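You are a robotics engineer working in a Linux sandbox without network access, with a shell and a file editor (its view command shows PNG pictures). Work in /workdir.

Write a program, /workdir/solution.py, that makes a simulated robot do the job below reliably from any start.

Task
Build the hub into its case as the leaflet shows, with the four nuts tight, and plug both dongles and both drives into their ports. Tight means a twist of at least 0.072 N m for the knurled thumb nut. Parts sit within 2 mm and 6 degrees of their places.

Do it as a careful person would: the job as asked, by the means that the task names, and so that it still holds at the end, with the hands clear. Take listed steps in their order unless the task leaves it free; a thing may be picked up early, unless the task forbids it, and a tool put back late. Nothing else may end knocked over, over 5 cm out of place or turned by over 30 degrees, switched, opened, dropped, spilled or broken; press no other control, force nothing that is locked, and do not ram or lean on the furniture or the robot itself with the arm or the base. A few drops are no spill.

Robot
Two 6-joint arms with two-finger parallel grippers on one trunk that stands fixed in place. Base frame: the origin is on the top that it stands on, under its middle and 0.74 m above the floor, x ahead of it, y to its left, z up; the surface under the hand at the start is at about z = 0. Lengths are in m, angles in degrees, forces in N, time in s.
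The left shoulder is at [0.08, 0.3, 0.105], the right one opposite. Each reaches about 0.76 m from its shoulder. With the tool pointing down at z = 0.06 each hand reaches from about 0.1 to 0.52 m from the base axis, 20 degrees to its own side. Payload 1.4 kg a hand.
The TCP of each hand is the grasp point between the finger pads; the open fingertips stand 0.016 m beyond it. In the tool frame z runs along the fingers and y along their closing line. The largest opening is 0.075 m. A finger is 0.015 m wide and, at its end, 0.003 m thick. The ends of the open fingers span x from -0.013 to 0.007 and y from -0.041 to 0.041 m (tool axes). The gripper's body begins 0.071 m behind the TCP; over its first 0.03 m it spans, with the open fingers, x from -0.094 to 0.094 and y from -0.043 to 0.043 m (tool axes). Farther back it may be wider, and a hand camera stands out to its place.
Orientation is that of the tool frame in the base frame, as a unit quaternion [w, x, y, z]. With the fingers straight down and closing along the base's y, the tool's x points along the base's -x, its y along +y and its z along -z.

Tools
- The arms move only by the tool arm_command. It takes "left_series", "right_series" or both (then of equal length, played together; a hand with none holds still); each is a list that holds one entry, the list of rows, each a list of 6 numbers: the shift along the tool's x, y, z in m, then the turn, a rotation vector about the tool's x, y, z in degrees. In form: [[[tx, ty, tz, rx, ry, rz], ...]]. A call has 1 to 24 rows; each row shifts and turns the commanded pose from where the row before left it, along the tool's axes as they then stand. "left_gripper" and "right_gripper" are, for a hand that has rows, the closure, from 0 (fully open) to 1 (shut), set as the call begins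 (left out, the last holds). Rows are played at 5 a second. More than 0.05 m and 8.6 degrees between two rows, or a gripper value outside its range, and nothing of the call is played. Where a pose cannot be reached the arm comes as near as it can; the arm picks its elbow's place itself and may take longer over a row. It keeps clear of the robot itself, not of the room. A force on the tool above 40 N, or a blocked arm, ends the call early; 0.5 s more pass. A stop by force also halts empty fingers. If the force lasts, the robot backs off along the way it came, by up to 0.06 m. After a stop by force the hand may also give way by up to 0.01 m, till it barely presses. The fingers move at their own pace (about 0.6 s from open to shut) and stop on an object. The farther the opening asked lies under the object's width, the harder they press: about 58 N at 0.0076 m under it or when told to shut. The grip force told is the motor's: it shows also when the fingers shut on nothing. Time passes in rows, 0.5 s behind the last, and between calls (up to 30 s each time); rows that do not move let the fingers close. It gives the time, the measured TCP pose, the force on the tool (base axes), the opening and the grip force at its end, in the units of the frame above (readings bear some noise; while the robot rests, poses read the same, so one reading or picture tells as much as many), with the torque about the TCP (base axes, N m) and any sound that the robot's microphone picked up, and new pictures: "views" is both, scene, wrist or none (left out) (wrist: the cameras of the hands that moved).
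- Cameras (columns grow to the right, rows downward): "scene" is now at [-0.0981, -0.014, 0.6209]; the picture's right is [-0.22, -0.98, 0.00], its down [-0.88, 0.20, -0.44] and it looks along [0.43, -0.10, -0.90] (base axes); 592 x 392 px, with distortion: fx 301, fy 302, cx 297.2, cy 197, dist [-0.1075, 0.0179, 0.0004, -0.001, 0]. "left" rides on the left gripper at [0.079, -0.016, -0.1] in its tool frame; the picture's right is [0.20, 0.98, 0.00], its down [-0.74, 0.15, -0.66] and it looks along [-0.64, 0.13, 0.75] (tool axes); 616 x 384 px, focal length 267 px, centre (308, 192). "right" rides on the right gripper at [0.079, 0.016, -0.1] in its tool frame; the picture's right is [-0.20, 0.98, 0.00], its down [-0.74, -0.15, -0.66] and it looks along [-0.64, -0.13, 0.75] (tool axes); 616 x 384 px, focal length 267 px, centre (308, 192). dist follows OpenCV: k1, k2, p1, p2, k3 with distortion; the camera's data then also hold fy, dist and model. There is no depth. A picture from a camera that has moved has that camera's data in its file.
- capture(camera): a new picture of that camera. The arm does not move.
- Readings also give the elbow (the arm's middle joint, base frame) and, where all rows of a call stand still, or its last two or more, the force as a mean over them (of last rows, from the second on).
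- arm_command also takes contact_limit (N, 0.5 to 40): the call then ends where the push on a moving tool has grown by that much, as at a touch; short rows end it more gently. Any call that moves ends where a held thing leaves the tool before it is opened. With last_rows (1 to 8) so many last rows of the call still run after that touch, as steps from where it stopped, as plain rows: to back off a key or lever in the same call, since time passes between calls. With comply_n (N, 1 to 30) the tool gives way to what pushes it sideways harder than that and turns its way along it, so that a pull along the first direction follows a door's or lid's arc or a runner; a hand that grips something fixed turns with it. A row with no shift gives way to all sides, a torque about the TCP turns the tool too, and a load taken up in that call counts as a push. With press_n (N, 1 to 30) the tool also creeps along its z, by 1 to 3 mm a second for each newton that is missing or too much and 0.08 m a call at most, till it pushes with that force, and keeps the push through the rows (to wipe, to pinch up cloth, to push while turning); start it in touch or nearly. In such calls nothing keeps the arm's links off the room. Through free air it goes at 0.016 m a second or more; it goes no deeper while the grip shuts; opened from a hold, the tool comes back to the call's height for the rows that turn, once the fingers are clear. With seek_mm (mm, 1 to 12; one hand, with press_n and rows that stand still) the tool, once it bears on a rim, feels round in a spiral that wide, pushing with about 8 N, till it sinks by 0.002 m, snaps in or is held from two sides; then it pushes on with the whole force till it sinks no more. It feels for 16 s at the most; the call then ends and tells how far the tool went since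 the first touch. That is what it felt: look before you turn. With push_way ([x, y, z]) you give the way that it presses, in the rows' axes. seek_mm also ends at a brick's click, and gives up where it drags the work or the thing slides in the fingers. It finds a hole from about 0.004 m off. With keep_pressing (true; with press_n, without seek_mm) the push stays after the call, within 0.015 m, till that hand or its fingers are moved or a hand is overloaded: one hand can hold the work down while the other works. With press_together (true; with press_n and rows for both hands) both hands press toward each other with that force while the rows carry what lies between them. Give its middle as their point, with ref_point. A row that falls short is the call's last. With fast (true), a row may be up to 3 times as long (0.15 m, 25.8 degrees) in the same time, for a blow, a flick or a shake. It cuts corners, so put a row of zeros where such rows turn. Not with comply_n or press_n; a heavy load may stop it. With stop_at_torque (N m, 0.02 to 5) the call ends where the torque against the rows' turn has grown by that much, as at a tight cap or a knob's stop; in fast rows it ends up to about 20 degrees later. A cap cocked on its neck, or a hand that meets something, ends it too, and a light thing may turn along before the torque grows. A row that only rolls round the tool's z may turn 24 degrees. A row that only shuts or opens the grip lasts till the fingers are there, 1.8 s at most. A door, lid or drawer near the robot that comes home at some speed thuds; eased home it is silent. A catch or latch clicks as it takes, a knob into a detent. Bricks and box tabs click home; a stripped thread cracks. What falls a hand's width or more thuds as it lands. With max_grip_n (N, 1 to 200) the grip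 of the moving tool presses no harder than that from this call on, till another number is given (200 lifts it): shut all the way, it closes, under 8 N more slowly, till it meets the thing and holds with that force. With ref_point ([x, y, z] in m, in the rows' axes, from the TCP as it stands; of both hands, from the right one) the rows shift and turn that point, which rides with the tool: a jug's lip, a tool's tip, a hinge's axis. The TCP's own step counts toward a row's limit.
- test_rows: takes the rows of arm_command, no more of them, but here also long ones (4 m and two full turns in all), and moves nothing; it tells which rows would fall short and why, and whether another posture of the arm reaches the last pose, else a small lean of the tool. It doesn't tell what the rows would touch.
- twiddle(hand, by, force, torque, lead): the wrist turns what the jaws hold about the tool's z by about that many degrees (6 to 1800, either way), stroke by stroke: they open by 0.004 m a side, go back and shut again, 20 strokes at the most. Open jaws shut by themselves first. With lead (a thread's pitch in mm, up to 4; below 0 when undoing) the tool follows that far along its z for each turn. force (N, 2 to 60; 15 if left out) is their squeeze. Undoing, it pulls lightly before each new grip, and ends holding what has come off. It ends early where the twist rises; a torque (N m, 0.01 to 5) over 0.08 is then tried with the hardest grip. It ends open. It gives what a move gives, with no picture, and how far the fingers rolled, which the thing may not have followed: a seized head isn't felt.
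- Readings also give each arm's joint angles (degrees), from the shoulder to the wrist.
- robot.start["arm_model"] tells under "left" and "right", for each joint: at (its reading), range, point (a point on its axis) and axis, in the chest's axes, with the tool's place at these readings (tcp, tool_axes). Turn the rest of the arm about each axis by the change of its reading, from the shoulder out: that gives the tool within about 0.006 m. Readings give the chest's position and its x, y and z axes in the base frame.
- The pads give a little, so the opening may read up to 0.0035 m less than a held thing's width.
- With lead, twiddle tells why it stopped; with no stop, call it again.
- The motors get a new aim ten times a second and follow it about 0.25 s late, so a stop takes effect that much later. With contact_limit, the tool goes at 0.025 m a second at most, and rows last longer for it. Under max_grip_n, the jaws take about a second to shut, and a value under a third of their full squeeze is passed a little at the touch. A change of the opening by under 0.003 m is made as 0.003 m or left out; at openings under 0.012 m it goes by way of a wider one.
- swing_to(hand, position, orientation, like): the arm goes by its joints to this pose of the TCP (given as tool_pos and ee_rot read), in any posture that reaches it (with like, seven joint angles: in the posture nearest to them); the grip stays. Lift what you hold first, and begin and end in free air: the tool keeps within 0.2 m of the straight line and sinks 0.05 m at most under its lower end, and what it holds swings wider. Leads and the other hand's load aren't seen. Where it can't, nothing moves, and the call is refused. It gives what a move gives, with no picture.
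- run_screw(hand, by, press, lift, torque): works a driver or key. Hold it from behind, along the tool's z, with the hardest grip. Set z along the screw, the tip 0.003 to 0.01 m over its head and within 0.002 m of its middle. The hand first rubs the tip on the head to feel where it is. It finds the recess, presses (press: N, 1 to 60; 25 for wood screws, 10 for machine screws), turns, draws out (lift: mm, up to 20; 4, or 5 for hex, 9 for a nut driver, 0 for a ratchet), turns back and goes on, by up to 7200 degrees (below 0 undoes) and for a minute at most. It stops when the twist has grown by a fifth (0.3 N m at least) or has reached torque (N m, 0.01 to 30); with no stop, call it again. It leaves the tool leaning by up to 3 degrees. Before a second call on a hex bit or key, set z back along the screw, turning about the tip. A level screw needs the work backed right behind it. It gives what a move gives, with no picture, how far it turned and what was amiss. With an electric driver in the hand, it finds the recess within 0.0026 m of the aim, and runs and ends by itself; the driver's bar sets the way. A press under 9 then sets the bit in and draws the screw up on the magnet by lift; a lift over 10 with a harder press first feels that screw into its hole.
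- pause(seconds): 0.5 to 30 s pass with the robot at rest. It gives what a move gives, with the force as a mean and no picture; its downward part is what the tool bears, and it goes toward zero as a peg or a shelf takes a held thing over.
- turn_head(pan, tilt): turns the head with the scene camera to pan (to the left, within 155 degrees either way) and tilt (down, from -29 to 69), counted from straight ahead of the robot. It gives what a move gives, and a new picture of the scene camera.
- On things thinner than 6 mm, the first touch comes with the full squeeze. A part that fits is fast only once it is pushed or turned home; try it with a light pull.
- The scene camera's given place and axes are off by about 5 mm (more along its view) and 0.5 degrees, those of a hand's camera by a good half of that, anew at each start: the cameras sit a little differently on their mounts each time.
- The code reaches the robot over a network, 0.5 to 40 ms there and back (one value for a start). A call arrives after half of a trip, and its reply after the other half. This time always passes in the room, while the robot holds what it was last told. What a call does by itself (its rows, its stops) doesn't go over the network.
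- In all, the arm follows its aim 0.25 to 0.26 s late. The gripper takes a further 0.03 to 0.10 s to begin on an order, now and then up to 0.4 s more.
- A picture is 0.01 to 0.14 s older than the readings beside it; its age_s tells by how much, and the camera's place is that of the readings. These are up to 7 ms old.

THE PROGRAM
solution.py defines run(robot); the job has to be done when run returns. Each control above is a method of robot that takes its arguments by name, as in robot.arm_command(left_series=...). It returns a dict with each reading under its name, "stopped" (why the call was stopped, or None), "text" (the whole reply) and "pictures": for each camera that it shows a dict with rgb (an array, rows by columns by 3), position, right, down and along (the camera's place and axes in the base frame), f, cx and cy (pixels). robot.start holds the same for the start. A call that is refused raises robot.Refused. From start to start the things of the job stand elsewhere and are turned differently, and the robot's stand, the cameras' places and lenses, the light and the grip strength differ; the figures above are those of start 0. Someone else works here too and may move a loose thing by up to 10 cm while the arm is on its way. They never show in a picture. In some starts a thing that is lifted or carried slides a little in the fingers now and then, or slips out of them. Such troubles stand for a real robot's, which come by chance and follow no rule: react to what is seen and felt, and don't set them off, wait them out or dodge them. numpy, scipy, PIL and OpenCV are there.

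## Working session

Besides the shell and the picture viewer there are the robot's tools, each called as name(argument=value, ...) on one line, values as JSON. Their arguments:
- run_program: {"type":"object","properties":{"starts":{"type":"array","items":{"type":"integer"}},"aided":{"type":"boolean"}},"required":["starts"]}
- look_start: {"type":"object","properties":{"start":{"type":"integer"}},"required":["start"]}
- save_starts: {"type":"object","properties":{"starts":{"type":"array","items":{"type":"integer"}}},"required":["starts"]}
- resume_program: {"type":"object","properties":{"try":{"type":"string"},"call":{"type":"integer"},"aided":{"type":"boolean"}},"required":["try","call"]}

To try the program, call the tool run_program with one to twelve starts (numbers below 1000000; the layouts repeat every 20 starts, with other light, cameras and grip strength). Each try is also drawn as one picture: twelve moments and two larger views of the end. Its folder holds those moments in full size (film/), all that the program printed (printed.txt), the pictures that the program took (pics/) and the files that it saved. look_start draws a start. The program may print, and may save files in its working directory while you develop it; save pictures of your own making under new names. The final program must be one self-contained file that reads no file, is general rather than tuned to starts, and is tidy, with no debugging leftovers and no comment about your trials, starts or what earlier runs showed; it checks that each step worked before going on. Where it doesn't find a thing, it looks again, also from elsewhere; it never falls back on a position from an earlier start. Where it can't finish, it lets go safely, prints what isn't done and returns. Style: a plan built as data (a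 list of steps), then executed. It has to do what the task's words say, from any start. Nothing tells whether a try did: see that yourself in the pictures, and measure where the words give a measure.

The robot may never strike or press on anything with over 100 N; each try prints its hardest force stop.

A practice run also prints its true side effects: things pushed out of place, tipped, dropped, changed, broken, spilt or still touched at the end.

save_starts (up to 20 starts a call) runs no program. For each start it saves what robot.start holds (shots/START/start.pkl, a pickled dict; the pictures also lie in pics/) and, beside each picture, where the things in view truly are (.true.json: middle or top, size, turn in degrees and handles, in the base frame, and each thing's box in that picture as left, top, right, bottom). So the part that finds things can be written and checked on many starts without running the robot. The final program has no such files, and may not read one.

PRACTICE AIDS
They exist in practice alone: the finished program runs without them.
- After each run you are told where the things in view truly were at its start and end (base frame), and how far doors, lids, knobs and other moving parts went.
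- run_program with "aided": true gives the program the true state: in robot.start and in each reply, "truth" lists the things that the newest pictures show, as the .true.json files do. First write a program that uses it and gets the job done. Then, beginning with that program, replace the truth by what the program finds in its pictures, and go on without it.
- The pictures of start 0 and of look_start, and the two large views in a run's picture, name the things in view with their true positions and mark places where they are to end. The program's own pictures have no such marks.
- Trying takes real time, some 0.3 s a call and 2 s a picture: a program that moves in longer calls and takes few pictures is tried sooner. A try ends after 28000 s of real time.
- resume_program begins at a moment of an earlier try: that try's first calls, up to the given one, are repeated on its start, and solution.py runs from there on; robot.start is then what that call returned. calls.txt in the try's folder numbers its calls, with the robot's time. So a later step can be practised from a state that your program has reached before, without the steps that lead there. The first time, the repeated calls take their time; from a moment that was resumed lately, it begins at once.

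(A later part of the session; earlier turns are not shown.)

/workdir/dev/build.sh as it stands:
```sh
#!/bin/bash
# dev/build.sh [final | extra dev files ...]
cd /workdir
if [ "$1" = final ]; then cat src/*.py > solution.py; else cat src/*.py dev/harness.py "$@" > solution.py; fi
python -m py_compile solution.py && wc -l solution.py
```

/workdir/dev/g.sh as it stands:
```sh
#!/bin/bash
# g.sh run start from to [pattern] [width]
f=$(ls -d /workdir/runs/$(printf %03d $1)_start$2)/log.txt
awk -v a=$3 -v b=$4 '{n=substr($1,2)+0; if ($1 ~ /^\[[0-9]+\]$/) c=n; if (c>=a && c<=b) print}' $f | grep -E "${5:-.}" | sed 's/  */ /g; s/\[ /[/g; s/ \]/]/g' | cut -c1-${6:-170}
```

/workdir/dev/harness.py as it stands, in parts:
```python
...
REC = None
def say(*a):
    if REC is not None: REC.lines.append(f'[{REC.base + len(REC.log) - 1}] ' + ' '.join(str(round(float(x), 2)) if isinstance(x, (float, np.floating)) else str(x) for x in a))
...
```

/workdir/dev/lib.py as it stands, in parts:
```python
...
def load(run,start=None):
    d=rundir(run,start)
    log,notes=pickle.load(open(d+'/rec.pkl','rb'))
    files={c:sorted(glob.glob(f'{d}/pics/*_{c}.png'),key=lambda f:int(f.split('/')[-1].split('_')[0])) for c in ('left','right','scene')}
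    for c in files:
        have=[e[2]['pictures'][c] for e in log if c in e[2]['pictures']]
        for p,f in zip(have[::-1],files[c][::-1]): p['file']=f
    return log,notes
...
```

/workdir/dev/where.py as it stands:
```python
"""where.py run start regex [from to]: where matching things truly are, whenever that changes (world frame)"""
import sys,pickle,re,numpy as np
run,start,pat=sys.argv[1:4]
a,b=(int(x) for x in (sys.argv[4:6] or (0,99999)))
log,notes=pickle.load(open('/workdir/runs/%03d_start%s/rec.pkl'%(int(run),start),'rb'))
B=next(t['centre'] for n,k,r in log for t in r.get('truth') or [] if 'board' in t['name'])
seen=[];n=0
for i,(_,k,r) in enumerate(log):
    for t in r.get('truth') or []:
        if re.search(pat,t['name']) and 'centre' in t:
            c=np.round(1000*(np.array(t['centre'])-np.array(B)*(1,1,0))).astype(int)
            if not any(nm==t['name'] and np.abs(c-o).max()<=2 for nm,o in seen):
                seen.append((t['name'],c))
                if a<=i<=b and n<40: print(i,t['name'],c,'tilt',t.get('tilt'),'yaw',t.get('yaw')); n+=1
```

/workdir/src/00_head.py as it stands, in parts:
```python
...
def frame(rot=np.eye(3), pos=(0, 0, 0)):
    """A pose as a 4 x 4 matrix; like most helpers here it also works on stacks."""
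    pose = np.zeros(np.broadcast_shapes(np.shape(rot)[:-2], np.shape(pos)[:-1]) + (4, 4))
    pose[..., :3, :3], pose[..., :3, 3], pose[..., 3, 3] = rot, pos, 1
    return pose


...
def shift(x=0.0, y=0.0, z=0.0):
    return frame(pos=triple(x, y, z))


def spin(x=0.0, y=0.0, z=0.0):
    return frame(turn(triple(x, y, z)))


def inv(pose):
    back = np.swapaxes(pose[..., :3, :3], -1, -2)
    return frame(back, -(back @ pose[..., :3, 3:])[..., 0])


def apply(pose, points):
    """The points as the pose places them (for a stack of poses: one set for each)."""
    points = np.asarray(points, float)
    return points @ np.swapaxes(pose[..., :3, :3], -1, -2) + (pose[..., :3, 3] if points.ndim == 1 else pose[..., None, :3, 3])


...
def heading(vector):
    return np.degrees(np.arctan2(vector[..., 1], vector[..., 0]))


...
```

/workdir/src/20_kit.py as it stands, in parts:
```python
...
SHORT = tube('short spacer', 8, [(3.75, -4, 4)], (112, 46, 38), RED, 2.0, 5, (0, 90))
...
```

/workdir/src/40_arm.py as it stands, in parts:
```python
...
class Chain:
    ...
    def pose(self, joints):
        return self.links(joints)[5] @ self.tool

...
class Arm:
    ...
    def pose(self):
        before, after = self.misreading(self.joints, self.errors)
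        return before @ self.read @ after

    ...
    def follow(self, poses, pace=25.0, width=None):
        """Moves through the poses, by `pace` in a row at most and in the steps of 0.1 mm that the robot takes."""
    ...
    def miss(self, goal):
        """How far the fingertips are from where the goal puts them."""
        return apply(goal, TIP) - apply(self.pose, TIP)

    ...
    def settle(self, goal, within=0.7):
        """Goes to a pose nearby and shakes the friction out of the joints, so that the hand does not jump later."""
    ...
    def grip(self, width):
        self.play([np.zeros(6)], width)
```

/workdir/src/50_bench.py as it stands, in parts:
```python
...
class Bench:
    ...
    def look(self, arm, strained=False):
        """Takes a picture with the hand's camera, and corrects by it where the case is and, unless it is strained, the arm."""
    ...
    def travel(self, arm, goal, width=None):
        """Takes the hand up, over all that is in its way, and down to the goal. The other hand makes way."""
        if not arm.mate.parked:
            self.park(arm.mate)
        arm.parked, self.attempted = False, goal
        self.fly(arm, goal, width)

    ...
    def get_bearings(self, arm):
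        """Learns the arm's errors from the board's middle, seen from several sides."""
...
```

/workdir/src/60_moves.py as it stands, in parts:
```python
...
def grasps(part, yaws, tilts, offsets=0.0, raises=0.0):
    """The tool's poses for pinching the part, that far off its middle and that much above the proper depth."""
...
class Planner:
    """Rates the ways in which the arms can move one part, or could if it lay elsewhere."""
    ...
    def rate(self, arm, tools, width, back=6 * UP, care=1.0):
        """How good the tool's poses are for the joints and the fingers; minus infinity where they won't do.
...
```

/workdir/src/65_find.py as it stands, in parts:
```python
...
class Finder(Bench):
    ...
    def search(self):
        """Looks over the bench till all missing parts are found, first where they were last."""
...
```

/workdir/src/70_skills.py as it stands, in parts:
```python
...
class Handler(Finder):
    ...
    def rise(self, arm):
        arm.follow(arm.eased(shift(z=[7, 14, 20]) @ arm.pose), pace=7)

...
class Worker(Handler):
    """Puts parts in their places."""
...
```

```bash
cd /workdir && python dev/where.py 36 38 "short spacer" 165 215; echo; python dev/where.py 36 35 "short spacer" 192 225; echo; python dev/where.py 36 28 "short spacer" 155 370; dev/g.sh 36 28 160 370 "pick|RETRY|identify|STEP|  ! arm|peck |NOT|TROUBLE" 150 | grep -v "None \['stops" | head -50
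```

```text
170 short spacer [-112 -106   22] tilt 14 yaw -86.0
172 short spacer [-108 -108   13] tilt 90 yaw -125.0
195 short spacer [-117  107   35] tilt 1 yaw -105.0
196 short spacer [-116  107   38] tilt 0 yaw -105.0
197 short spacer [ 12 -23  74] tilt 0 yaw -105.0
198 short spacer [ 11 -22  67] tilt 0 yaw -105.0
200 short spacer [ 11 -22  64] tilt 0 yaw -105.0
202 short spacer [ 14 -23  70] tilt 0 yaw -106.0
204 short spacer [ 14 -22  64] tilt 1 yaw -106.0
208 short spacer [ 14 -22  67] tilt 0 yaw -106.0
211 short spacer [ 13 -25  66] tilt 0 yaw -106.0

196 short spacer [-104  -96   13] tilt 90 yaw -46.0

253 short spacer [-116 -104   30] tilt 1 yaw -117.0
255 short spacer [-34  23  71] tilt 0 yaw 34.0
259 short spacer [-33  23  68] tilt 0 yaw 34.0
261 short spacer [-34  24  56] tilt 0 yaw 34.0
262 short spacer [-34  23  36] tilt 0 yaw 34.0
312 short spacer [-113  107   26] tilt 0 yaw -85.0
312 short spacer [-32 -24  40] tilt 1 yaw 151.0
312 short spacer [-33  23  40] tilt 1 yaw 34.0
314 short spacer [-69  45  68] tilt 29 yaw 163.0
314 short spacer [ 12 -80  69] tilt 11 yaw 150.0
314 short spacer [ 12 -33  69] tilt 11 yaw 34.0
315 short spacer [ 63 -66  95] tilt 11 yaw 159.0
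315 short spacer [  2 -80  36] tilt 0 yaw 143.0
315 short spacer [  2 -34  36] tilt 0 yaw 45.0
316 short spacer [ 80 -80 105] tilt 17 yaw 159.0
317 short spacer [ -24 -220   13] tilt 90 yaw 22.0
318 short spacer [ 83 -83 111] tilt 19 yaw 159.0
319 short spacer [ 53 -57  65] tilt 19 yaw 159.0
320 short spacer [ 40 -46  43] tilt 20 yaw 159.0
321 short spacer [ 18 -27  48] tilt 20 yaw 159.0
322 short spacer [ 14 -24  55] tilt 20 yaw 159.0
324 short spacer [ 11 -21  56] tilt 19 yaw 159.0
327 short spacer [ 12 -23  67] tilt 19 yaw 159.0
329 short spacer [ 18 -28  57] tilt 20 yaw 159.0
330 short spacer [ 20 -29  53] tilt 20 yaw 159.0
333 short spacer [ 15 -25  68] tilt 20 yaw 159.0
338 short spacer [ 14 -23  63] tilt 20 yaw 159.0
360 short spacer [ 14 -26  65] tilt 20 yaw 158.0
364 short spacer [ 25 -33  58] tilt 43 yaw 162.0
365 short spacer [ 26 -35  66] tilt 57 yaw 169.0
368 short spacer [-55 361 173] tilt 12 yaw -121.0
369 short spacer [-69 371 173] tilt 10 yaw -117.0
[160] ! arm_command stopped in row 6 (left hand): the held thing left the tool; the commanded pose is now the measured one ['stopped in row 6 (left ha
[160] TROUBLE in pick : the short spacer has slipped out of the fingers
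[160] RETRY the short spacer has slipped out of the fingers
[171] identify short spacer [-110.91 101.74 14.25] | 0 0.40 0.94 [-114.68 106.17 19.] 0 | 90 -0.22 0.51 [-118.28 102.69 13.95] 108
[171] pick short spacer left [-114.68 106.17 19.] lean 0.0 yaw,tilt [30. -5.] -> [-33.4 23.4 35.5] [75. -5.] merit -3.65
[181] ! arm_command stopped in row 6 (left hand): the held thing left the tool; the commanded pose is now the measured one ['stopped in row 6 (left ha
[181] TROUBLE in pick : the short spacer has slipped out of the fingers
[181] RETRY the short spacer has slipped out of the fingers
[197] identify short spacer [-108.3 102.76 14.25] | 0 0.53 0.94 [-111.58 106.65 19.] 0 | 0 -0.20 0.36 [-115.04 102.76 14.25] 0
[197] pick short spacer left [-111.58 106.65 19.] lean 0.0 yaw,tilt [-120. -5.] -> [-33.4 23.4 35.5] [30. -5.] merit -4.21
[208] ! arm_command stopped in row 6 (left hand): the held thing left the tool; the commanded pose is now the measured one ['stopped in row 6 (left ha
[208] TROUBLE in pick : the short spacer has slipped out of the fingers
[208] RETRY the short spacer has slipped out of the fingers
[220] identify short spacer [-109.88 106.03 14.25] | 0 0.51 0.93 [-115.22 106.7 19.] 0 | 0 -0.13 0.40 [-110.99 102.3 14.25] 0
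[220] pick short spacer left [-115.22 106.7 19.] lean 0.0 yaw,tilt [75. 10.] -> [-33.4 23.4 35.5] [60. 10.] merit -2.51
[230] ! arm_command stopped in row 6 (left hand): the held thing left the tool; the commanded pose is now the measured one ['stopped in row 6 (left ha
[230] TROUBLE in pick : the short spacer has slipped out of the fingers
[230] RETRY the short spacer has slipped out of the fingers
[244] identify short spacer [-110.32 112.39 14.25] | 0 0.47 0.91 [-114.3 105.7 19.] 0 | 0 -0.25 0.48 [-109.71 111.56 14.25] 0
[244] pick short spacer left [-115. -105. 19.] lean 0.0 yaw,tilt [-75. -5.] -> [-33.4 23.4 35.5] [75. -5.] merit -4.55
[260] peck 0.0 0.0
[266] STEP 2 stack short spacer [23.4 -23.4 4.]
[266] pick short spacer left [-114.3 105.7 19.] lean 0.0 yaw,tilt [-75. 10.] -> [13.4 -23.4 35.5] [-45. 10.] merit -1.77
[275] ! arm_command stopped in row 1 (left hand): the held thing left the tool; the commanded pose is now the measured one ['stopped in row 1 (left ha
[275] TROUBLE in grip : the left arm did not get through
[275] RETRY the left arm did not get through
[276] ! arm_command stopped in row 2 (left hand): the held thing left the tool; the commanded pose is now the measured one ['stopped in row 2 (left ha
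[276] TROUBLE in clear_hands : the left arm did not get through
[276] RETRY the left arm did not get through
[279] pick short spacer left [-112.29 106.05 19.] lean 0.0 yaw,tilt [15. 10.] -> [13.4 -23.4 35.5] [-45. 10.] merit -1.8
[287] ! arm_command stopped in row 1 (left hand): the held thing left the tool; the commanded pose is now the measured one ['stopped in row 1 (left ha
[287] TROUBLE in grip : the left arm did not get through
[287] RETRY the left arm did not get through
[288] ! arm_command stopped in row 2 (left hand): the held thing left the tool; the commanded pose is now the measured one ['stopped in row 2 (left ha
[288] TROUBLE in clear_hands : the left arm did not get through
[288] RETRY the left arm did not get through
[291] pick short spacer left [-111.79 107.45 19.] lean 0.0 yaw,tilt [-135. 10.] -> [13.4 -23.4 35.5] [-45. 10.] merit -2.05
[299] ! arm_command stopped in row 1 (left hand): the held thing left the tool; the commanded pose is now the measured one ['stopped in row 1 (left ha
[299] TROUBLE in grip : the left arm did not get through
[299] RETRY the left arm did not get through
[302] pick short spacer left [-114.06 106.25 19.] lean 0.0 yaw,tilt [75. 10.] -> [13.4 -23.4 35.5] [-45. 10.] merit -2.42
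[317] look left note 103 NOT PLACED share 0.01 n 443 [0. 0. 0. 0. 0. 0.] [0. 0. 0. 0. 0. 0.]
[322] peck 0.0 0.0
[325] look left note 105 NOT PLACED share 0.16 n 671 [0. 0. 0. 0. 0. 0.] [0. 0. 0. 0. 0. 0.]
[328] peck 0.0 0.0
[332] look left note 107 NOT PLACED share 0.16 n 696 [0. 0. 0. 0. 0. 0.] [0. 0. 0. 0. 0. 0.]
[336] peck 0.0 0.0
[339] look left note 109 NOT PLACED share 0.15 n 667 [0. 0. 0. 0. 0. 0.] [0. 0. 0. 0. 0. 0.]
[342] peck 1.05 0.0
[345] look left note 111 NOT PLACED share 0.16 n 701 [0. 0. 0. 0. 0. 0.] [0. 0. 0. 0. 0. 0.]
```

```bash
cd /workdir && cat > /tmp/q.py <<'EOF'
import pickle,numpy as np,glob
R=np.load('/tmp/pk3.npy'); bad=(np.abs(R[:,11])>1.8)|(R[:,13]<-6.5)
J=[];cache={}
for r in R:
    key=int(r[0]),int(r[1])
    if key not in cache: cache={key:pickle.load(open('/workdir/runs/%03d_start%d/rec.pkl'%key,'rb'))[0]}
    log=cache[key]; S='left' if r[3] else 'right'
    e=log[int(r[2])-1][2]; J.append(e[S+'_joint angles'][-1]*(1 if r[3] else -1))
J=np.array(J); yaw=np.round(R[:,4]/15)*15
print(np.round(J[bad]), yaw[bad])
for lo in range(-90,90,10):
    m=(J>=lo)&(J<lo+10); 
    if m.any(): print(lo,m.sum(),bad[m].sum(),'  of these at 45s:',(m&(yaw%45==0)).sum(),(bad&m&(yaw%45==0)).sum())
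EOF
python /tmp/q.py; python - <<'EOF'
import pickle
log=pickle.load(open('/workdir/runs/036_start28/rec.pkl','rb'))[0]
print([t for t in log[152][2]['truth'] if 'short' in t['name']][0])
EOF
```

```text
[ 40.   6.   4.  40. -49.   6.  -2.  -4.   1.  -2.   4.  -6.  -2.   3.] [105. -30. -45. 105. -90. -45. -30.  45. -45.  45. -45. -45.  45.  45.]
-80 1 0   of these at 45s: 0 0
-70 3 0   of these at 45s: 1 0
-50 15 1   of these at 45s: 2 1
-40 3 0   of these at 45s: 0 0
-30 3 0   of these at 45s: 2 0
-20 9 0   of these at 45s: 0 0
-10 86 5   of these at 45s: 18 4
0 77 6   of these at 45s: 21 5
20 1 0   of these at 45s: 0 0
30 4 2   of these at 45s: 1 0
40 7 0   of these at 45s: 0 0
50 2 0   of these at 45s: 0 0
{'name': 'short spacer', 'centre': [0.206, 0.2, 0.019], 'size': [0.008, 0.008, 0.008], 'yaw': -90.0, 'tilt': 0, 'foot_top_z': [0.015, 0.023]}
```

```bash
cd /workdir && cat > dev/x_hook.py <<'EOF'
def dev_run(robot):
    w = Worker(robot)
    dice = np.random.default_rng(int(abs(w.arms[0].base[0, 3]) * 1e4))
    for arm in w.arms: w.get_bearings(arm)
    B = np.array(next(t['centre'] for t in robot.start['truth'] if 'board' in t['name'])) * (1, 1, 0)
    def truth(peg):
        for e in REC.log[::-1]:
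            c = [t for t in e[2].get('truth') or [] if 'short spacer' in t['name'] and np.linalg.norm(1000 * (t['centre'] - B) - peg) < 17]
            if c: return 1000 * (c[0]['centre'] - B) - peg, c[0]['yaw'], c[0].get('tilt')
    def offset(arm, peg):
        v = w.look(arm, strained=True); return apply(inv(v.pose @ inv(arm.mount)), peg)
    for part in [p for p in w.loose if p.kind is SHORT]:
        peg = part.pose[:3, 3].copy(); arm = w.arms[int(peg[1] < 0)]; first = True
        for trial in range(9):
            d, yaw0, tilt = truth(peg)
            if tilt > 8 or np.linalg.norm(d) > 1.8: say('RES gone', d, tilt); break
            rel = dice.choice([0, 11.25, 22.5, 33.75, 45, 22.5, 67.5, 15, 30]); side = dice.choice([-1, 1]); off = dice.choice([0.9, 1.4, 1.9])
            tools = grasps(part, yaw0 + rel + 90 * np.arange(4), np.full(4, 10.0))
            centre = tools[Planner(w, part).rate(arm, tools, 7.5).argmax()]
            if first: w.travel(arm, shift(z=14) @ centre, width=15.5); first = False
            else: arm.follow([shift(z=14) @ arm.pose, shift(z=14) @ centre])
            w.look(arm)
            goal = centre @ shift(y=-side * off)
            arm.settle(shift(z=9) @ goal, within=1.5); arm.settle(goal, within=0.8)
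            v = w.look(arm); before = apply(inv(v.pose @ inv(arm.mount)), peg); d, yaw0, tilt = truth(peg)
            rel = (heading(-arm.pose[:3, 0]) - yaw0) % 90
            arm.grip(2.5); after = offset(arm, peg); d, yaw1, tilt = truth(peg)
            hooked = abs(after[1]) > 1.2 and np.linalg.norm(d[:2]) > 0.5
            say('RES close rel', rel, 'before', before[1], 'z', before[2], 'after', after[1], 'w', arm.width, arm.squeeze, 'd', d, 'turned', yaw1 - yaw0, 'HOOKED' if hooked else '')
            free = not hooked
            for way in dice.permutation(['in', 'out', 'twist']) if hooked else []:
                here = arm.pose; y = here[:3, 1] * np.sign(after[1]); trace = []
                if way == 'twist':
                    arm.follow([here @ shift(z=12) @ spin(z=a) @ shift(z=-12) for a in (10, 20, 10, 0, -10, -20, -10, 0)])
                else:
                    s = 1 if way == 'in' else -1
                    for step in (2, 4, 6):
                        arm.follow([frame(pos=s * step * y) @ here] * 2, pace=1); trace.append((-s * arm.miss(here) @ y, -s * arm.force @ y))
                        if trace[-1][0] > 2.3: break
                    arm.follow([arm.pose] * 2, pace=2)
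                after = offset(arm, peg); here = arm.pose
                arm.follow([shift(z=4) @ here] * 2, pace=2); F = arm.force[2]; up = -arm.miss(here)[2]
                arm.follow([shift(z=-1) @ here] * 2, pace=2)
                say('RES  ', way, np.array(trace).ravel(), 'now', after[1], 'lift', up, F, truth(peg)[0])
                if F > -2.5: free = True; break
            arm.grip(15.5); w.look(arm)
        w.rise(arm)
EOF
dev/build.sh dev/x_hook.py
```

```text
1882 solution.py
```

run_program(starts=[22,23,26,34,35,28], aided=true)

```text
start 22: the program ran to its end; ended at 566 s after 440 calls; force stops 0; side effects: none; picture: runs/037_start22/film.png
truly, at the start (base frame, m): soldered hub middle [0.321, 0.08, 0.028], turned -90.0 degrees; case cover middle [0.321, -0.19, 0.026], turned -90.0 degrees; knurled thumb nut middle [0.463, -0.164, 0.015], turned -32.0 degrees; knurled thumb nut middle [0.439, 0.161, 0.015], turned 110.0 degrees; short dongle middle [0.399, 0.055, 0.023], turned -90.0 degrees; long drive middle [0.387, -0.21, 0.023], turned -90.0 degrees; short dongle middle [0.399, -0.165, 0.023], turned -90.0 degrees; long drive middle [0.387, 0.1, 0.023], turned -90.0 degrees; yellow towel middle [0.311, 0.331, 0.022], its own corners [[0.363, 0.442, 0.007], [0.267, 0.43, 0.001], [0.25, 0.373, 0.009], [0.389, 0.239, 0.001]], 20% lying open; case bottom middle [0.311, -0.055, 0.043], turned -90.0 degrees; case kit board middle [0.321, -0.055, 0.015], turned -90.0 degrees; hub case leaflet middle [0.597, -0.032, 0.133], turned -90.0 degrees; teal t-shirt middle [0.268, -0.629, 0.046], its own corners (two of the hem, then the upper outer ends) [[0.169, -0.586, 0.002], [0.201, -0.605, 0.001], [0.171, -0.669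, 0.03], [0.171, -0.654, 0.004]], the middle of its top edge [0.326, -0.65, 0.078], 12% lying open
truly, at the end (base frame, m): soldered hub middle [0.32, 0.08, 0.028], turned -90.0 degrees; case cover middle [0.32, -0.19, 0.026], turned -90.0 degrees; short spacer middle [0.206, 0.05, 0.019], turned -153.0 degrees; short spacer middle [0.206, 0.086, 0.019], turned -117.0 degrees; long spacer middle [0.146, 0.08, 0.006], turned -125.0 degrees; long spacer middle [0.25, -0.04, 0.016], turned -44.0 degrees; knurled thumb nut middle [0.369, -0.049, 0.015], turned 147.0 degrees; knurled thumb nut middle [0.437, 0.032, 0.015], turned -108.0 degrees; short dongle middle [0.398, 0.055, 0.023], turned -90.0 degrees; long drive middle [0.386, -0.21, 0.023], turned -90.0 degrees; short dongle middle [0.398, -0.165, 0.023], turned -90.0 degrees; long drive middle [0.386, 0.1, 0.023], turned -90.0 degrees; case bottom middle [0.31, -0.055, 0.043], turned -90.0 degrees; case kit board middle [0.32, -0.055, 0.015], turned -90.0 degrees; teal t-shirt middle [0.268, -0.629, 0.046], its own corners (two of the hem, then the upper outer ends) [[0.169, -0.586, 0.002], [0.201, -0.605, 0.001], [0.171, -0.669, 0.03], [0.171, -0.654, 0.004]], the middle of its top edge [0.326, -0.65, 0.078], 12% lying open; yellow towel middle [0.311, 0.331, 0.022], its own corners [[0.363, 0.442, 0.007], [0.267, 0.43, 0.001], [0.25, 0.373, 0.009], [0.389, 0.239, 0.001]], 20% lying open

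start 23: the program ran to its end; ended at 515 s after 404 calls; force stops 0; side effects: none; picture: runs/037_start23/film.png
truly, at the start (base frame, m): soldered hub middle [0.371, 0.08, 0.028], turned -90.0 degrees; case cover middle [0.371, -0.19, 0.026], turned -90.0 degrees; knurled thumb nut middle [0.389, -0.108, 0.015], turned -18.0 degrees; short dongle middle [0.449, 0.055, 0.023], turned -90.0 degrees; long drive middle [0.437, -0.21, 0.023], turned -90.0 degrees; short dongle middle [0.449, -0.165, 0.023], turned -90.0 degrees; long drive middle [0.437, 0.1, 0.023], turned -90.0 degrees; yellow towel middle [0.361, 0.331, 0.022], its own corners [[0.413, 0.442, 0.007], [0.317, 0.43, 0.001], [0.3, 0.373, 0.009], [0.439, 0.239, 0.001]], 20% lying open; case bottom middle [0.361, -0.055, 0.043], turned -90.0 degrees; case kit board middle [0.371, -0.055, 0.015], turned -90.0 degrees; teal t-shirt middle [0.318, -0.629, 0.046], its own corners (two of the hem, then the upper outer ends) [[0.219, -0.586, 0.002], [0.251, -0.605, 0.001], [0.221, -0.669, 0.03], [0.221, -0.654, 0.004]], the middle of its top edge [0.376, -0.65, 0.078], 12% lying open; hub case leaflet middle [0.64, -0.036, 0.133], turned -89.0 degrees
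truly, at the end (base frame, m): soldered hub middle [0.371, 0.08, 0.028], turned -90.0 degrees; case cover middle [0.371, -0.19, 0.026], turned -90.0 degrees; short spacer middle [0.253, 0.05, 0.02], turned -86.0 degrees; long spacer middle [0.18, -0.112, 0.006], turned 131.0 degrees; short spacer middle [0.256, 0.086, 0.019], turned -105.0 degrees; long spacer middle [0.277, -0.025, 0.016], turned 68.0 degrees; long spacer middle [0.181, -0.23, 0.006], turned -31.0 degrees; knurled thumb nut middle [0.415, -0.027, 0.015], turned -59.0 degrees; short dongle middle [0.449, 0.055, 0.023], turned -90.0 degrees; long drive middle [0.437, -0.21, 0.023], turned -90.0 degrees; short dongle middle [0.449, -0.165, 0.023], turned -90.0 degrees; long drive middle [0.437, 0.1, 0.023], turned -90.0 degrees; case bottom middle [0.361, -0.055, 0.043], turned -90.0 degrees; case kit board middle [0.371, -0.055, 0.015], turned -90.0 degrees; teal t-shirt middle [0.318, -0.629, 0.046], its own corners (two of the hem, then the upper outer ends) [[0.219, -0.586, 0.002], [0.251, -0.605, 0.001], [0.221, -0.669, 0.03], [0.221, -0.654, 0.004]], the middle of its top edge [0.376, -0.65, 0.078], 12% lying open; yellow towel middle [0.361, 0.331, 0.022], its own corners [[0.413, 0.442, 0.007], [0.317, 0.43, 0.001], [0.3, 0.373, 0.009], [0.439, 0.239, 0.001]], 20% lying open

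start 26: the program ran to its end; ended at 456 s after 360 calls; force stops 0; side effects: none; picture: runs/037_start26/film.png
truly, at the start (base frame, m): soldered hub middle [0.371, 0.18, 0.028], turned -90.0 degrees; case cover middle [0.371, -0.09, 0.026], turned -90.0 degrees; knurled thumb nut middle [0.489, 0.065, 0.015], turned 50.0 degrees; knurled thumb nut middle [0.41, 0.129, 0.015], turned -80.0 degrees; knurled thumb nut middle [0.503, 0.11, 0.015], turned 29.0 degrees; short dongle middle [0.449, 0.155, 0.023], turned -90.0 degrees; long drive middle [0.437, -0.11, 0.023], turned -90.0 degrees; short dongle middle [0.449, -0.065, 0.023], turned -90.0 degrees; long drive middle [0.437, 0.2, 0.023], turned -90.0 degrees; yellow towel middle [0.361, 0.431, 0.022], its own corners [[0.413, 0.542, 0.007], [0.317, 0.53, 0.001], [0.3, 0.473, 0.009], [0.439, 0.339, 0.001]], 20% lying open; teal t-shirt middle [0.318, -0.529, 0.046], its own corners (two of the hem, then the upper outer ends) [[0.219, -0.486, 0.002], [0.251, -0.505, 0.001], [0.221, -0.569, 0.03], [0.221, -0.554, 0.004]], the middle of its top edge [0.376, -0.55, 0.078], 12% lying open; case bottom middle [0.361, 0.045, 0.043], turned -90.0 degrees; case kit board middle [0.371, 0.045, 0.015], turned -90.0 degrees; hub case leaflet middle [0.65, 0.035, 0.133], turned -90.0 degrees
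truly, at the end (base frame, m): soldered hub middle [0.371, 0.18, 0.028], turned -90.0 degrees; case cover middle [0.37, -0.09, 0.026], turned -90.0 degrees; short spacer middle [0.255, 0.15, 0.019], turned -102.0 degrees; short spacer middle [0.257, 0.188, 0.02], turned -95.0 degrees; long spacer middle [0.198, 0.205, 0.006], turned 129.0 degrees; knurled thumb nut middle [0.488, 0.065, 0.015], turned 50.0 degrees; knurled thumb nut middle [0.499, 0.016, 0.015], turned -55.0 degrees; knurled thumb nut middle [0.502, 0.11, 0.015], turned 29.0 degrees; short dongle middle [0.448, 0.155, 0.023], turned -90.0 degrees; long drive middle [0.436, -0.11, 0.023], turned -90.0 degrees; short dongle middle [0.448, -0.065, 0.023], turned -90.0 degrees; long drive middle [0.436, 0.2, 0.023], turned -90.0 degrees; teal t-shirt middle [0.318, -0.529, 0.046], its own corners (two of the hem, then the upper outer ends) [[0.219, -0.486, 0.002], [0.251, -0.505, 0.001], [0.221, -0.569, 0.03], [0.221, -0.554, 0.004]], the middle of its top edge [0.376, -0.55, 0.078], 12% lying open; case bottom middle [0.36, 0.045, 0.043], turned -90.0 degrees; case kit board middle [0.37, 0.045, 0.015], turned -90.0 degrees; yellow towel middle [0.361, 0.431, 0.022], its own corners [[0.413, 0.542, 0.007], [0.317, 0.53, 0.001], [0.3, 0.473, 0.009], [0.439, 0.339, 0.001]], 20% lying open

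start 34: the program ran to its end; ended at 417 s after 303 calls; force stops 0; side effects: none; picture: runs/037_start34/film.png
truly, at the start (base frame, m): soldered hub middle [0.371, 0.13, 0.028], turned -90.0 degrees; case cover middle [0.371, -0.14, 0.026], turned -90.0 degrees; knurled thumb nut middle [0.501, -0.167, 0.015], turned 68.0 degrees; knurled thumb nut middle [0.373, 0.188, 0.015], turned -108.0 degrees; short dongle middle [0.449, 0.105, 0.023], turned -90.0 degrees; long drive middle [0.437, -0.16, 0.023], turned -90.0 degrees; short dongle middle [0.449, -0.115, 0.023], turned -90.0 degrees; long drive middle [0.437, 0.15, 0.023], turned -90.0 degrees; yellow towel middle [0.361, 0.381, 0.022], its own corners [[0.413, 0.492, 0.007], [0.317, 0.48, 0.001], [0.3, 0.423, 0.009], [0.439, 0.289, 0.001]], 20% lying open; teal t-shirt middle [0.318, -0.579, 0.046], its own corners (two of the hem, then the upper outer ends) [[0.219, -0.536, 0.002], [0.251, -0.555, 0.001], [0.221, -0.619, 0.03], [0.221, -0.604, 0.004]], the middle of its top edge [0.376, -0.6, 0.078], 12% lying open; case bottom middle [0.361, -0.005, 0.043], turned -90.0 degrees; hub case leaflet middle [0.645, -0.106, 0.133], turned -91.0 degrees; case kit board middle [0.371, -0.005, 0.015], turned -90.0 degrees
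truly, at the end (base frame, m): soldered hub middle [0.371, 0.13, 0.028], turned -90.0 degrees; case cover middle [0.371, -0.14, 0.026], turned -90.0 degrees; short spacer middle [0.256, 0.1, 0.019], turned -57.0 degrees; long spacer middle [0.313, 0.128, 0.016], turned -151.0 degrees; short spacer middle [0.259, 0.123, 0.013], turned -169.0 degrees; long spacer middle [0.32, 0.074, 0.016], turned -159.0 degrees; long spacer middle [0.275, -0.008, 0.016], turned -105.0 degrees; knurled thumb nut middle [0.501, -0.167, 0.015], turned 68.0 degrees; short dongle middle [0.449, 0.105, 0.023], turned -90.0 degrees; long drive middle [0.437, -0.16, 0.023], turned -90.0 degrees; short dongle middle [0.449, -0.115, 0.023], turned -90.0 degrees; case bottom middle [0.361, -0.005, 0.043], turned -90.0 degrees; case kit board middle [0.371, -0.005, 0.015], turned -90.0 degrees; teal t-shirt middle [0.318, -0.579, 0.046], its own corners (two of the hem, then the upper outer ends) [[0.219, -0.536, 0.002], [0.251, -0.555, 0.001], [0.221, -0.619, 0.03], [0.221, -0.604, 0.004]], the middle of its top edge [0.376, -0.6, 0.078], 12% lying open; yellow towel middle [0.361, 0.381, 0.022], its own corners [[0.413, 0.492, 0.007], [0.317, 0.48, 0.001], [0.3, 0.423, 0.009], [0.439, 0.289, 0.001]], 20% lying open

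start 35: the program ran to its end; ended at 492 s after 389 calls; force stops 0; side effects: none; picture: runs/037_start35/film.png
truly, at the start (base frame, m): soldered hub middle [0.371, 0.13, 0.028], turned -90.0 degrees; case cover middle [0.371, -0.14, 0.026], turned -90.0 degrees; knurled thumb nut middle [0.402, 0.197, 0.015], turned -92.0 degrees; knurled thumb nut middle [0.442, -0.081, 0.015], turned -90.0 degrees; short dongle middle [0.449, 0.105, 0.023], turned -90.0 degrees; long drive middle [0.437, -0.16, 0.023], turned -90.0 degrees; short dongle middle [0.449, -0.115, 0.023], turned -90.0 degrees; long drive middle [0.437, 0.15, 0.023], turned -90.0 degrees; yellow towel middle [0.361, 0.381, 0.022], its own corners [[0.413, 0.492, 0.007], [0.317, 0.48, 0.001], [0.3, 0.423, 0.009], [0.439, 0.289, 0.001]], 20% lying open; teal t-shirt middle [0.318, -0.579, 0.046], its own corners (two of the hem, then the upper outer ends) [[0.219, -0.536, 0.002], [0.251, -0.555, 0.001], [0.221, -0.619, 0.03], [0.221, -0.604, 0.004]], the middle of its top edge [0.376, -0.6, 0.078], 12% lying open; case bottom middle [0.361, -0.005, 0.043], turned -90.0 degrees; case kit board middle [0.371, -0.005, 0.015], turned -90.0 degrees; hub case leaflet middle [0.642, 0.01, 0.133], turned -92.0 degrees
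truly, at the end (base frame, m): soldered hub middle [0.371, 0.13, 0.028], turned -90.0 degrees; case cover middle [0.371, -0.14, 0.026], turned -90.0 degrees; long spacer middle [0.177, -0.046, 0.006], turned -70.0 degrees; short spacer middle [0.256, 0.136, 0.019], turned -151.0 degrees; long spacer middle [0.215, -0.128, 0.007], turned 62.0 degrees; knurled thumb nut middle [0.402, 0.197, 0.015], turned -91.0 degrees; short dongle middle [0.449, 0.105, 0.023], turned -90.0 degrees; long drive middle [0.437, -0.16, 0.023], turned -90.0 degrees; short dongle middle [0.449, -0.115, 0.023], turned -90.0 degrees; long drive middle [0.437, 0.15, 0.023], turned -90.0 degrees; case bottom middle [0.361, -0.005, 0.043], turned -90.0 degrees; case kit board middle [0.371, -0.005, 0.015], turned -90.0 degrees; teal t-shirt middle [0.318, -0.579, 0.046], its own corners (two of the hem, then the upper outer ends) [[0.219, -0.536, 0.002], [0.251, -0.555, 0.001], [0.221, -0.619, 0.03], [0.221, -0.604, 0.004]], the middle of its top edge [0.376, -0.6, 0.078], 12% lying open; yellow towel middle [0.361, 0.381, 0.022], its own corners [[0.413, 0.492, 0.007], [0.317, 0.48, 0.001], [0.3, 0.423, 0.009], [0.439, 0.289, 0.001]], 20% lying open; hub case leaflet middle [0.642, 0.01, 0.133], turned -92.0 degrees

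start 28: the program ran to its end; ended at 375 s after 267 calls; force stops 0; side effects: none; picture: runs/037_start28/film.png
truly, at the start (base frame, m): soldered hub middle [0.321, 0.23, 0.028], turned -90.0 degrees; case cover middle [0.321, -0.04, 0.026], turned -90.0 degrees; knurled thumb nut middle [0.441, -0.118, 0.015], turned 109.0 degrees; knurled thumb nut middle [0.293, 0.271, 0.015], turned 70.0 degrees; knurled thumb nut middle [0.349, 0.147, 0.015], turned -77.0 degrees; knurled thumb nut middle [0.437, 0.273, 0.015], turned -2.0 degrees; short dongle middle [0.399, 0.205, 0.023], turned -90.0 degrees; long drive middle [0.387, -0.06, 0.023], turned -90.0 degrees; short dongle middle [0.399, -0.015, 0.023], turned -90.0 degrees; long drive middle [0.387, 0.25, 0.023], turned -90.0 degrees; yellow towel middle [0.311, 0.481, 0.022], its own corners [[0.363, 0.592, 0.007], [0.267, 0.58, 0.001], [0.25, 0.523, 0.009], [0.389, 0.389, 0.001]], 20% lying open; teal t-shirt middle [0.268, -0.479, 0.046], its own corners (two of the hem, then the upper outer ends) [[0.169, -0.436, 0.002], [0.201, -0.455, 0.001], [0.171, -0.519, 0.03], [0.171, -0.504, 0.004]], the middle of its top edge [0.326, -0.5, 0.078], 12% lying open; case bottom middle [0.311, 0.095, 0.043], turned -90.0 degrees; case kit board middle [0.321, 0.095, 0.015], turned -90.0 degrees; hub case leaflet middle [0.589, 0.106, 0.133], turned -91.0 degrees
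truly, at the end (base frame, m): soldered hub middle [0.321, 0.23, 0.028], turned -90.0 degrees; case cover middle [0.321, -0.04, 0.026], turned -90.0 degrees; short spacer middle [0.206, 0.2, 0.019], turned -68.0 degrees; long spacer middle [0.211, 0.106, 0.016], turned -59.0 degrees; short spacer middle [0.206, 0.236, 0.019], turned -90.0 degrees; long spacer middle [0.242, 0.191, 0.016], turned 20.0 degrees; knurled thumb nut middle [0.349, 0.147, 0.015], turned -77.0 degrees; short dongle middle [0.399, 0.205, 0.023], turned -90.0 degrees; long drive middle [0.386, -0.06, 0.023], turned -90.0 degrees; short dongle middle [0.398, -0.015, 0.023], turned -90.0 degrees; long drive middle [0.387, 0.25, 0.023], turned -90.0 degrees; teal t-shirt middle [0.268, -0.479, 0.046], its own corners (two of the hem, then the upper outer ends) [[0.169, -0.436, 0.002], [0.201, -0.455, 0.001], [0.171, -0.519, 0.03], [0.171, -0.504, 0.004]], the middle of its top edge [0.326, -0.5, 0.078], 12% lying open; case bottom middle [0.311, 0.095, 0.043], turned -90.0 degrees; case kit board middle [0.321, 0.095, 0.015], turned -90.0 degrees; yellow towel middle [0.311, 0.481, 0.022], its own corners [[0.363, 0.592, 0.007], [0.267, 0.58, 0.001], [0.25, 0.523, 0.009], [0.389, 0.389, 0.001]], 20% lying open; hub case leaflet middle [0.589, 0.106, 0.133], turned -91.0 degrees
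[267] ENDED the left arm did not get through
```

```bash
cd /workdir && python - <<'EOF'
import glob,re,numpy as np
rows=[]
for f in sorted(glob.glob('runs/037_start*/log.txt')):
    for l in open(f):
        m=re.search(r'RES close rel (\S+) before (\S+) z (\S+) after (\S+) w (\S+) (\S+) d \[(.*)\] turned (\S+) ?(HOOKED)?',l)
        if m: rows.append([float(m.group(i)) for i in (1,2,3,4,5,6,8)]+[bool(m.group(9))])
R=np.array(rows); print(len(R),R[:,-1].sum())
a=np.abs(R[:,1]); h=R[:,-1]>0
for lo,hi in ((0,.6),(.6,1),(1,1.4),(1.4,1.8),(1.8,2.2),(2.2,5)): m=(a>=lo)&(a<hi); print('off',lo,hi,m.sum(),h[m].sum())
r=R[:,0]%45; r=np.minimum(r,45-r)
for lo,hi in ((0,5),(5,13),(13,18),(18,23)): m=(r>=lo)&(r<hi); print('rel',lo,hi,m.sum(),h[m].sum(),'mean off %.1f'%a[m].mean())
EOF
grep -h -A4 HOOKED runs/037_start*/log.txt | grep -c RES; grep -h "RES" runs/037_start*/log.txt | grep -E "HOOKED|RES    |RES   |gone" | sed 's/  */ /g; s/\[ /[/g; s/ \]/]/g; s/RES//; s/close //' | cut -c1-120
```

```text
170 22.0
off 0 0.6 18 3
off 0.6 1 27 4
off 1 1.4 39 5
off 1.4 1.8 38 5
off 1.8 2.2 25 2
off 2.2 5 23 3
rel 0 5 45 7 mean off 1.5
rel 5 13 33 7 mean off 1.4
rel 13 18 39 4 mean off 1.5
rel 18 23 53 4 mean off 1.3
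48
[69]  rel 14.85 before -1.22 z 13.36 after -1.85 w 6.1 55.0 d [-2. 1. 1.] turned -19.0 HOOKED
[76]  out [0.09 1.79 0.5 2.39 0.64 2.3] now -1.73 lift 0.12 -4.8 [-2. 1. 1.]
[80]  twist [] now -2.02 lift 2.7 -1.0 [-1. 0. 2.]
[99]  rel 89.93 before -0.8 z 13.52 after -1.83 w 6.5 29.1 d [-2. 0. 2.] turned 0.0 HOOKED
[103]  twist [] now -0.18 lift 2.29 -1.3 [-0. 1. 3.]
[183]  rel 29.79 before 1.25 z 13.76 after 2.09 w 6.3 27.4 d [1. -2. 2.] turned 3.0 HOOKED
[190]  out [0.08 0.19 0.49 1.39 1.28 2.95] now 2.02 lift 0.19 -2.6 [1. -2. 1.]
[196]  in [1.49 0.94 2.81 0.4] now -0.41 lift 0.99 -1.6 [-0. -0. 2.]
[329]  rel 89.83 before -1.07 z 13.59 after -2.85 w 6.3 53.7 d [-0. 1. 2.] turned 2.0 HOOKED
[336]  out [-0.75 1.95 -0.5 1.95 -0.19 2.98] now -1.21 lift 1.14 -0.6 [-1. -1. 1.]
[384]  rel 89.71 before -2.03 z 13.31 after -2.26 w 6.3 53.7 d [1. -1. 1.] turned -8.0 HOOKED
[390]  in [1.39 1.93 2.71 2.15] now 0.25 lift 0.82 -0.4 [-1. -1. 0.]
[171]  rel 22.56 before -0.11 z 13.85 after -1.65 w 6.2 29.6 d [0. 2. 2.] turned 1.0 HOOKED
[178]  out [0.53 1.12 0.83 1.7 1.08 1.3] now -0.26 lift 1.79 -3.4 [0. 1. 2.]
[182]  twist [] now -0.28 lift 3.09 -2.0 [0. -0. 3.]
[295]  rel 89.88 before 0.43 z 14.86 after 1.96 w 6.2 48.3 d [-2. 0. 1.] turned -1.0 HOOKED
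[299]  twist [] now 1.87 lift 0.2 -3.0 [-2. 0. 1.]
[306]  out [0.34 1.14 0.4 1.84 1. 2.78] now 1.9 lift 0.2 -1.1 [-3. 0. 1.]
[308]  gone [-3. 0. 1.] 1
[61]  rel 11.14 before 1.16 z 12.31 after 1.71 w 6.6 32.9 d [0. -2. 2.] turned 0.0 HOOKED
[68]  in [0.26 1.17 0.8 2.89 1.09 2.2] now 0.2 lift 2.25 -0.5 [0. 0. 2.]
[128]  rel 33.79 before 1.78 z 14.01 after 2.5 w 6.3 51.6 d [1. -1. 2.] turned 4.0 HOOKED
[135]  out [-0.02 0.45 0.31 1.54 0.45 1.88] now 0.95 lift 0.93 -0.1 [-1. 0. 0.]
[311]  rel 0.19 before -1.79 z 13.83 after -1.21 w 6.3 53.0 d [0. 1. 2.] turned 2.0 HOOKED
[318]  out [-0.11 1.22 -0.06 2.61 0.06 3.21] now -1.28 lift 1.78 -0.5 [0. 1. 2.]
[359]  gone [1. 2. 1.] 2
[126]  rel 22.9 before -1.79 z 13.42 after -1.65 w 6.2 51.9 d [-2. -1. 2.] turned 3.0 HOOKED
[133]  in [0.38 -0.87 0.51 0.2 0.72 3.42] now -1.53 lift 0.18 -2.2 [-2. 0. 2.]
[135]  gone [-2. -1. 2.] 4
[232]  rel 11.6 before -1.36 z 13.75 after -1.9 w 6.7 46.1 d [-1. 2. 2.] turned 3.0 HOOKED
[236]  twist [] now -0.72 lift 0.1 -1.0 [1. 2. 2.]
[249]  rel 33.99 before -1.77 z 13.47 after -2.24 w 6.0 52.3 d [-2. 1. 2.] turned 5.0 HOOKED
[255]  in [2.23 -1.88 2.67 0.55] now 1.18 lift 2.31 -1.3 [-0. 0. 0.]
[56]  rel 11.17 before 0.75 z 13.18 after 1.66 w 6.5 52.6 d [0. -2. 2.] turned 3.0 HOOKED
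[63]  in [0.04 0.52 0.83 1.11 2.48 2.2] now -0.97 lift 2.33 0.1 [0. 0. 2.]
[96]  rel 22.29 before -0.74 z 13.56 after -1.96 w 6.2 35.6 d [-5. 0. 2.] turned 42.0 HOOKED
[102]  out [1.06 -0.1 3.32 0.27] now -4.58 lift 1.47 -0.7 [-5. 3. 3.]
[104]  gone [-11. 4. -6.] 90
[114]  rel 0.25 before -0.75 z 13.64 after -2.19 w 6.5 53.0 d [0. 2. 2.] turned 0.0 HOOKED
[118]  twist [] now -0.47 lift 4.05 -1.1 [2. 0. 4.]
[120]  gone [2. 0. 4.] 4
[188]  rel 11.27 before -2.63 z 13.42 after -2.92 w 6.2 51.8 d [2. 1. 2.] turned -4.0 HOOKED
[195]  in [0.37 -0.2 1.81 0.13 2.97 0.27] now -0.53 lift 0.31 -1.3 [0. -1. 1.]
[216]  rel 0.18 before 2.26 z 13.92 after 1.23 w 6.2 53.8 d [-2. -2. 2.] turned -7.0 HOOKED
[220]  twist [] now -0.51 lift 1.22 -0.7 [0. -1. 2.]
[296]  rel 67.42 before 2.56 z 13.69 after 6.02 w 6.2 35.4 d [-1. -6. 2.] turned -4.0 HOOKED
[300]  twist [] now 4.93 lift 3.33 -0.3 [1. -6. 4.]
[302]  gone [3. -13. -6.] 90
[85]  rel 14.93 before 2.19 z 13.78 after 1.59 w 5.9 48.5 d [3. -1. 1.] turned 29.0 HOOKED
[92]  in [1.25 1.39 1.39 2.15 1.36 2.42] now 1.07 lift 0.51 -1.8 [3. -1. 1.]
[94]  gone [3. -1. 1.] 3
[275]  rel 14.95 before 1.75 z 13.33 after 1.43 w 6.2 49.5 d [-1. -2. 1.] turned -4.0 HOOKED
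[282]  out [-0.85 2.14 -0.56 2.67 -0.59 0.39] now -0.17 lift 1.69 -0.4 [-1. -1. 1.]
[358]  rel 33.79 before 0.15 z 14.12 after 1.49 w 6.2 48.7 d [-1. -3. 2.] turned -1.0 HOOKED
[365]  out [0.68 2.36 -0.08 2.4 0.16 2.77] now -0.05 lift 1.95 -1.2 [-1. -1. 1.]
```

```bash
cd /workdir && python - <<'EOF'
import glob,re,numpy as np
rows=[]
for f in sorted(glob.glob('runs/037_start*/log.txt')):
    for l in open(f):
        m=re.search(r'RES close rel (\S+) before (\S+) z (\S+) after (\S+) w (\S+) (\S+) d \[(.*)\] turned (\S+) ?(HOOKED)?',l)
        if m: rows.append([float(m.group(i)) for i in (1,2,3,4,5,6,8)]+[float(x) for x in m.group(7).split()]+[bool(m.group(9))])
R=np.array(rows); h=R[:,-1]>0; z=R[:,2]
for lo,hi in ((11,12.8),(12.8,13.2),(13.2,13.6),(13.6,14),(14,16)): m=(z>=lo)&(z<hi); print('z',lo,hi,m.sum(),h[m].sum(),'dz',np.bincount(np.round(R[m,9]).astype(int).clip(0,4)))
print('not hooked: dz',np.bincount(np.round(R[~h,9]).astype(int).clip(0,4)),'|after|',np.percentile(np.abs(R[~h,3]),[50,75,90,100]))
print('turned',np.percentile(np.abs(R[~h,6]),[25,50,75,90]))
print('sq',np.percentile(R[:,5],[5,25,50,75]))
for lo,hi in ((0,20),(20,40),(40,70)): m=(R[:,5]>=lo)&(R[:,5]<hi); print('sq',lo,hi,m.sum(),h[m].sum())
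EOF
python - <<'EOF'
import pickle,numpy as np
# closing: time taken and first force, by asked width, for all closings on short spacers in run 35
for s in (22,23,26,34,35):
    log=pickle.load(open(f'/workdir/runs/035_start{s}/rec.pkl','rb'))[0]
    for i,(n,k,r) in enumerate(log):
        if 'max_grip_n' in k and k['max_grip_n']<100:
            S='left' if 'left_series' in k else 'right'; p=[e for e in log[:i] if 'clock' in e[2]][-1][2]
            print(s,i,k['max_grip_n'],'w %.1f F %.1f dt %.1f'%(1000*r[S+'_grip_width'],r[S+'_finger_force'],r['clock']-p['clock']),[ (round(1000*e[2][S+'_grip_width'],1),e[2][S+'_finger_force']) for e in log[i+1:i+3] if 'clock' in e[2]])
EOF
```

```text
z 11 12.8 7 1 dz [1 3 3]
z 12.8 13.2 25 1 dz [ 3 17  5]
z 13.2 13.6 57 9 dz [ 3 38 16]
z 13.6 14 55 8 dz [ 7 37 11]
z 14 16 26 3 dz [ 8 15  3]
not hooked: dz [ 22 105  21] |after| [0.355 0.805 1.033 1.4  ]
turned [ 2.  6. 13. 25.]
sq [24.3  31.1  36.1  51.75]
sq 0 20 0 0
sq 20 40 87 6
sq 40 70 83 16
22 63 10 w 1.6 F 57.8 dt 1.4 [(2.2, 14.2), (2.2, 15.2)]
22 83 10 w 6.1 F 13.3 dt 1.8 [(6.5, 14.6), (6.5, 14.8)]
22 98 4 w 2.1 F 6.3 dt 1.7 [(2.2, 7.3), (2.2, 7.9)]
22 143 4 w 7.3 F 4.7 dt 1.4 [(7.3, 4.0), (7.3, 5.0)]
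22 151 10 w 6.3 F 42.8 dt 1.5 [(6.3, 43.9), (6.3, 42.7)]
22 165 10 w 6.1 F 30.0 dt 1.5 [(6.1, 30.1), (6.1, 30.6)]
22 187 4 w 2.1 F 59.1 dt 1.5 [(0.0, 45.0)]
23 51 4 w 6.0 F 30.2 dt 1.5 [(6.0, 30.0), (6.0, 30.8)]
23 78 10 w 2.3 F 10.7 dt 2.1 [(2.3, 11.1), (2.3, 11.0)]
23 90 4 w 6.8 F 5.8 dt 2.1 [(6.8, 5.8), (6.8, 5.6)]
23 97 10 w 2.3 F 18.2 dt 1.5 [(2.3, 17.8), (2.3, 17.3)]
23 133 4 w 2.1 F 51.5 dt 1.6 [(2.3, 5.9), (2.3, 6.0)]
23 148 10 w 2.3 F 12.1 dt 1.9 [(2.3, 11.6), (2.3, 11.6)]
23 184 10 w 8.3 F 27.9 dt 5.8 [(8.3, 27.7), (8.3, 27.4)]
23 201 4 w 8.3 F 33.6 dt 5.7 [(8.3, 33.7), (8.3, 33.6)]
34 61 4 w 2.2 F 58.8 dt 1.6 [(0.0, 45.2)]
35 63 10 w 6.2 F 28.9 dt 1.5 [(6.2, 28.8), (6.2, 29.3)]
35 77 4 w 2.2 F 6.6 dt 2.1 [(0.0, 41.1)]
```

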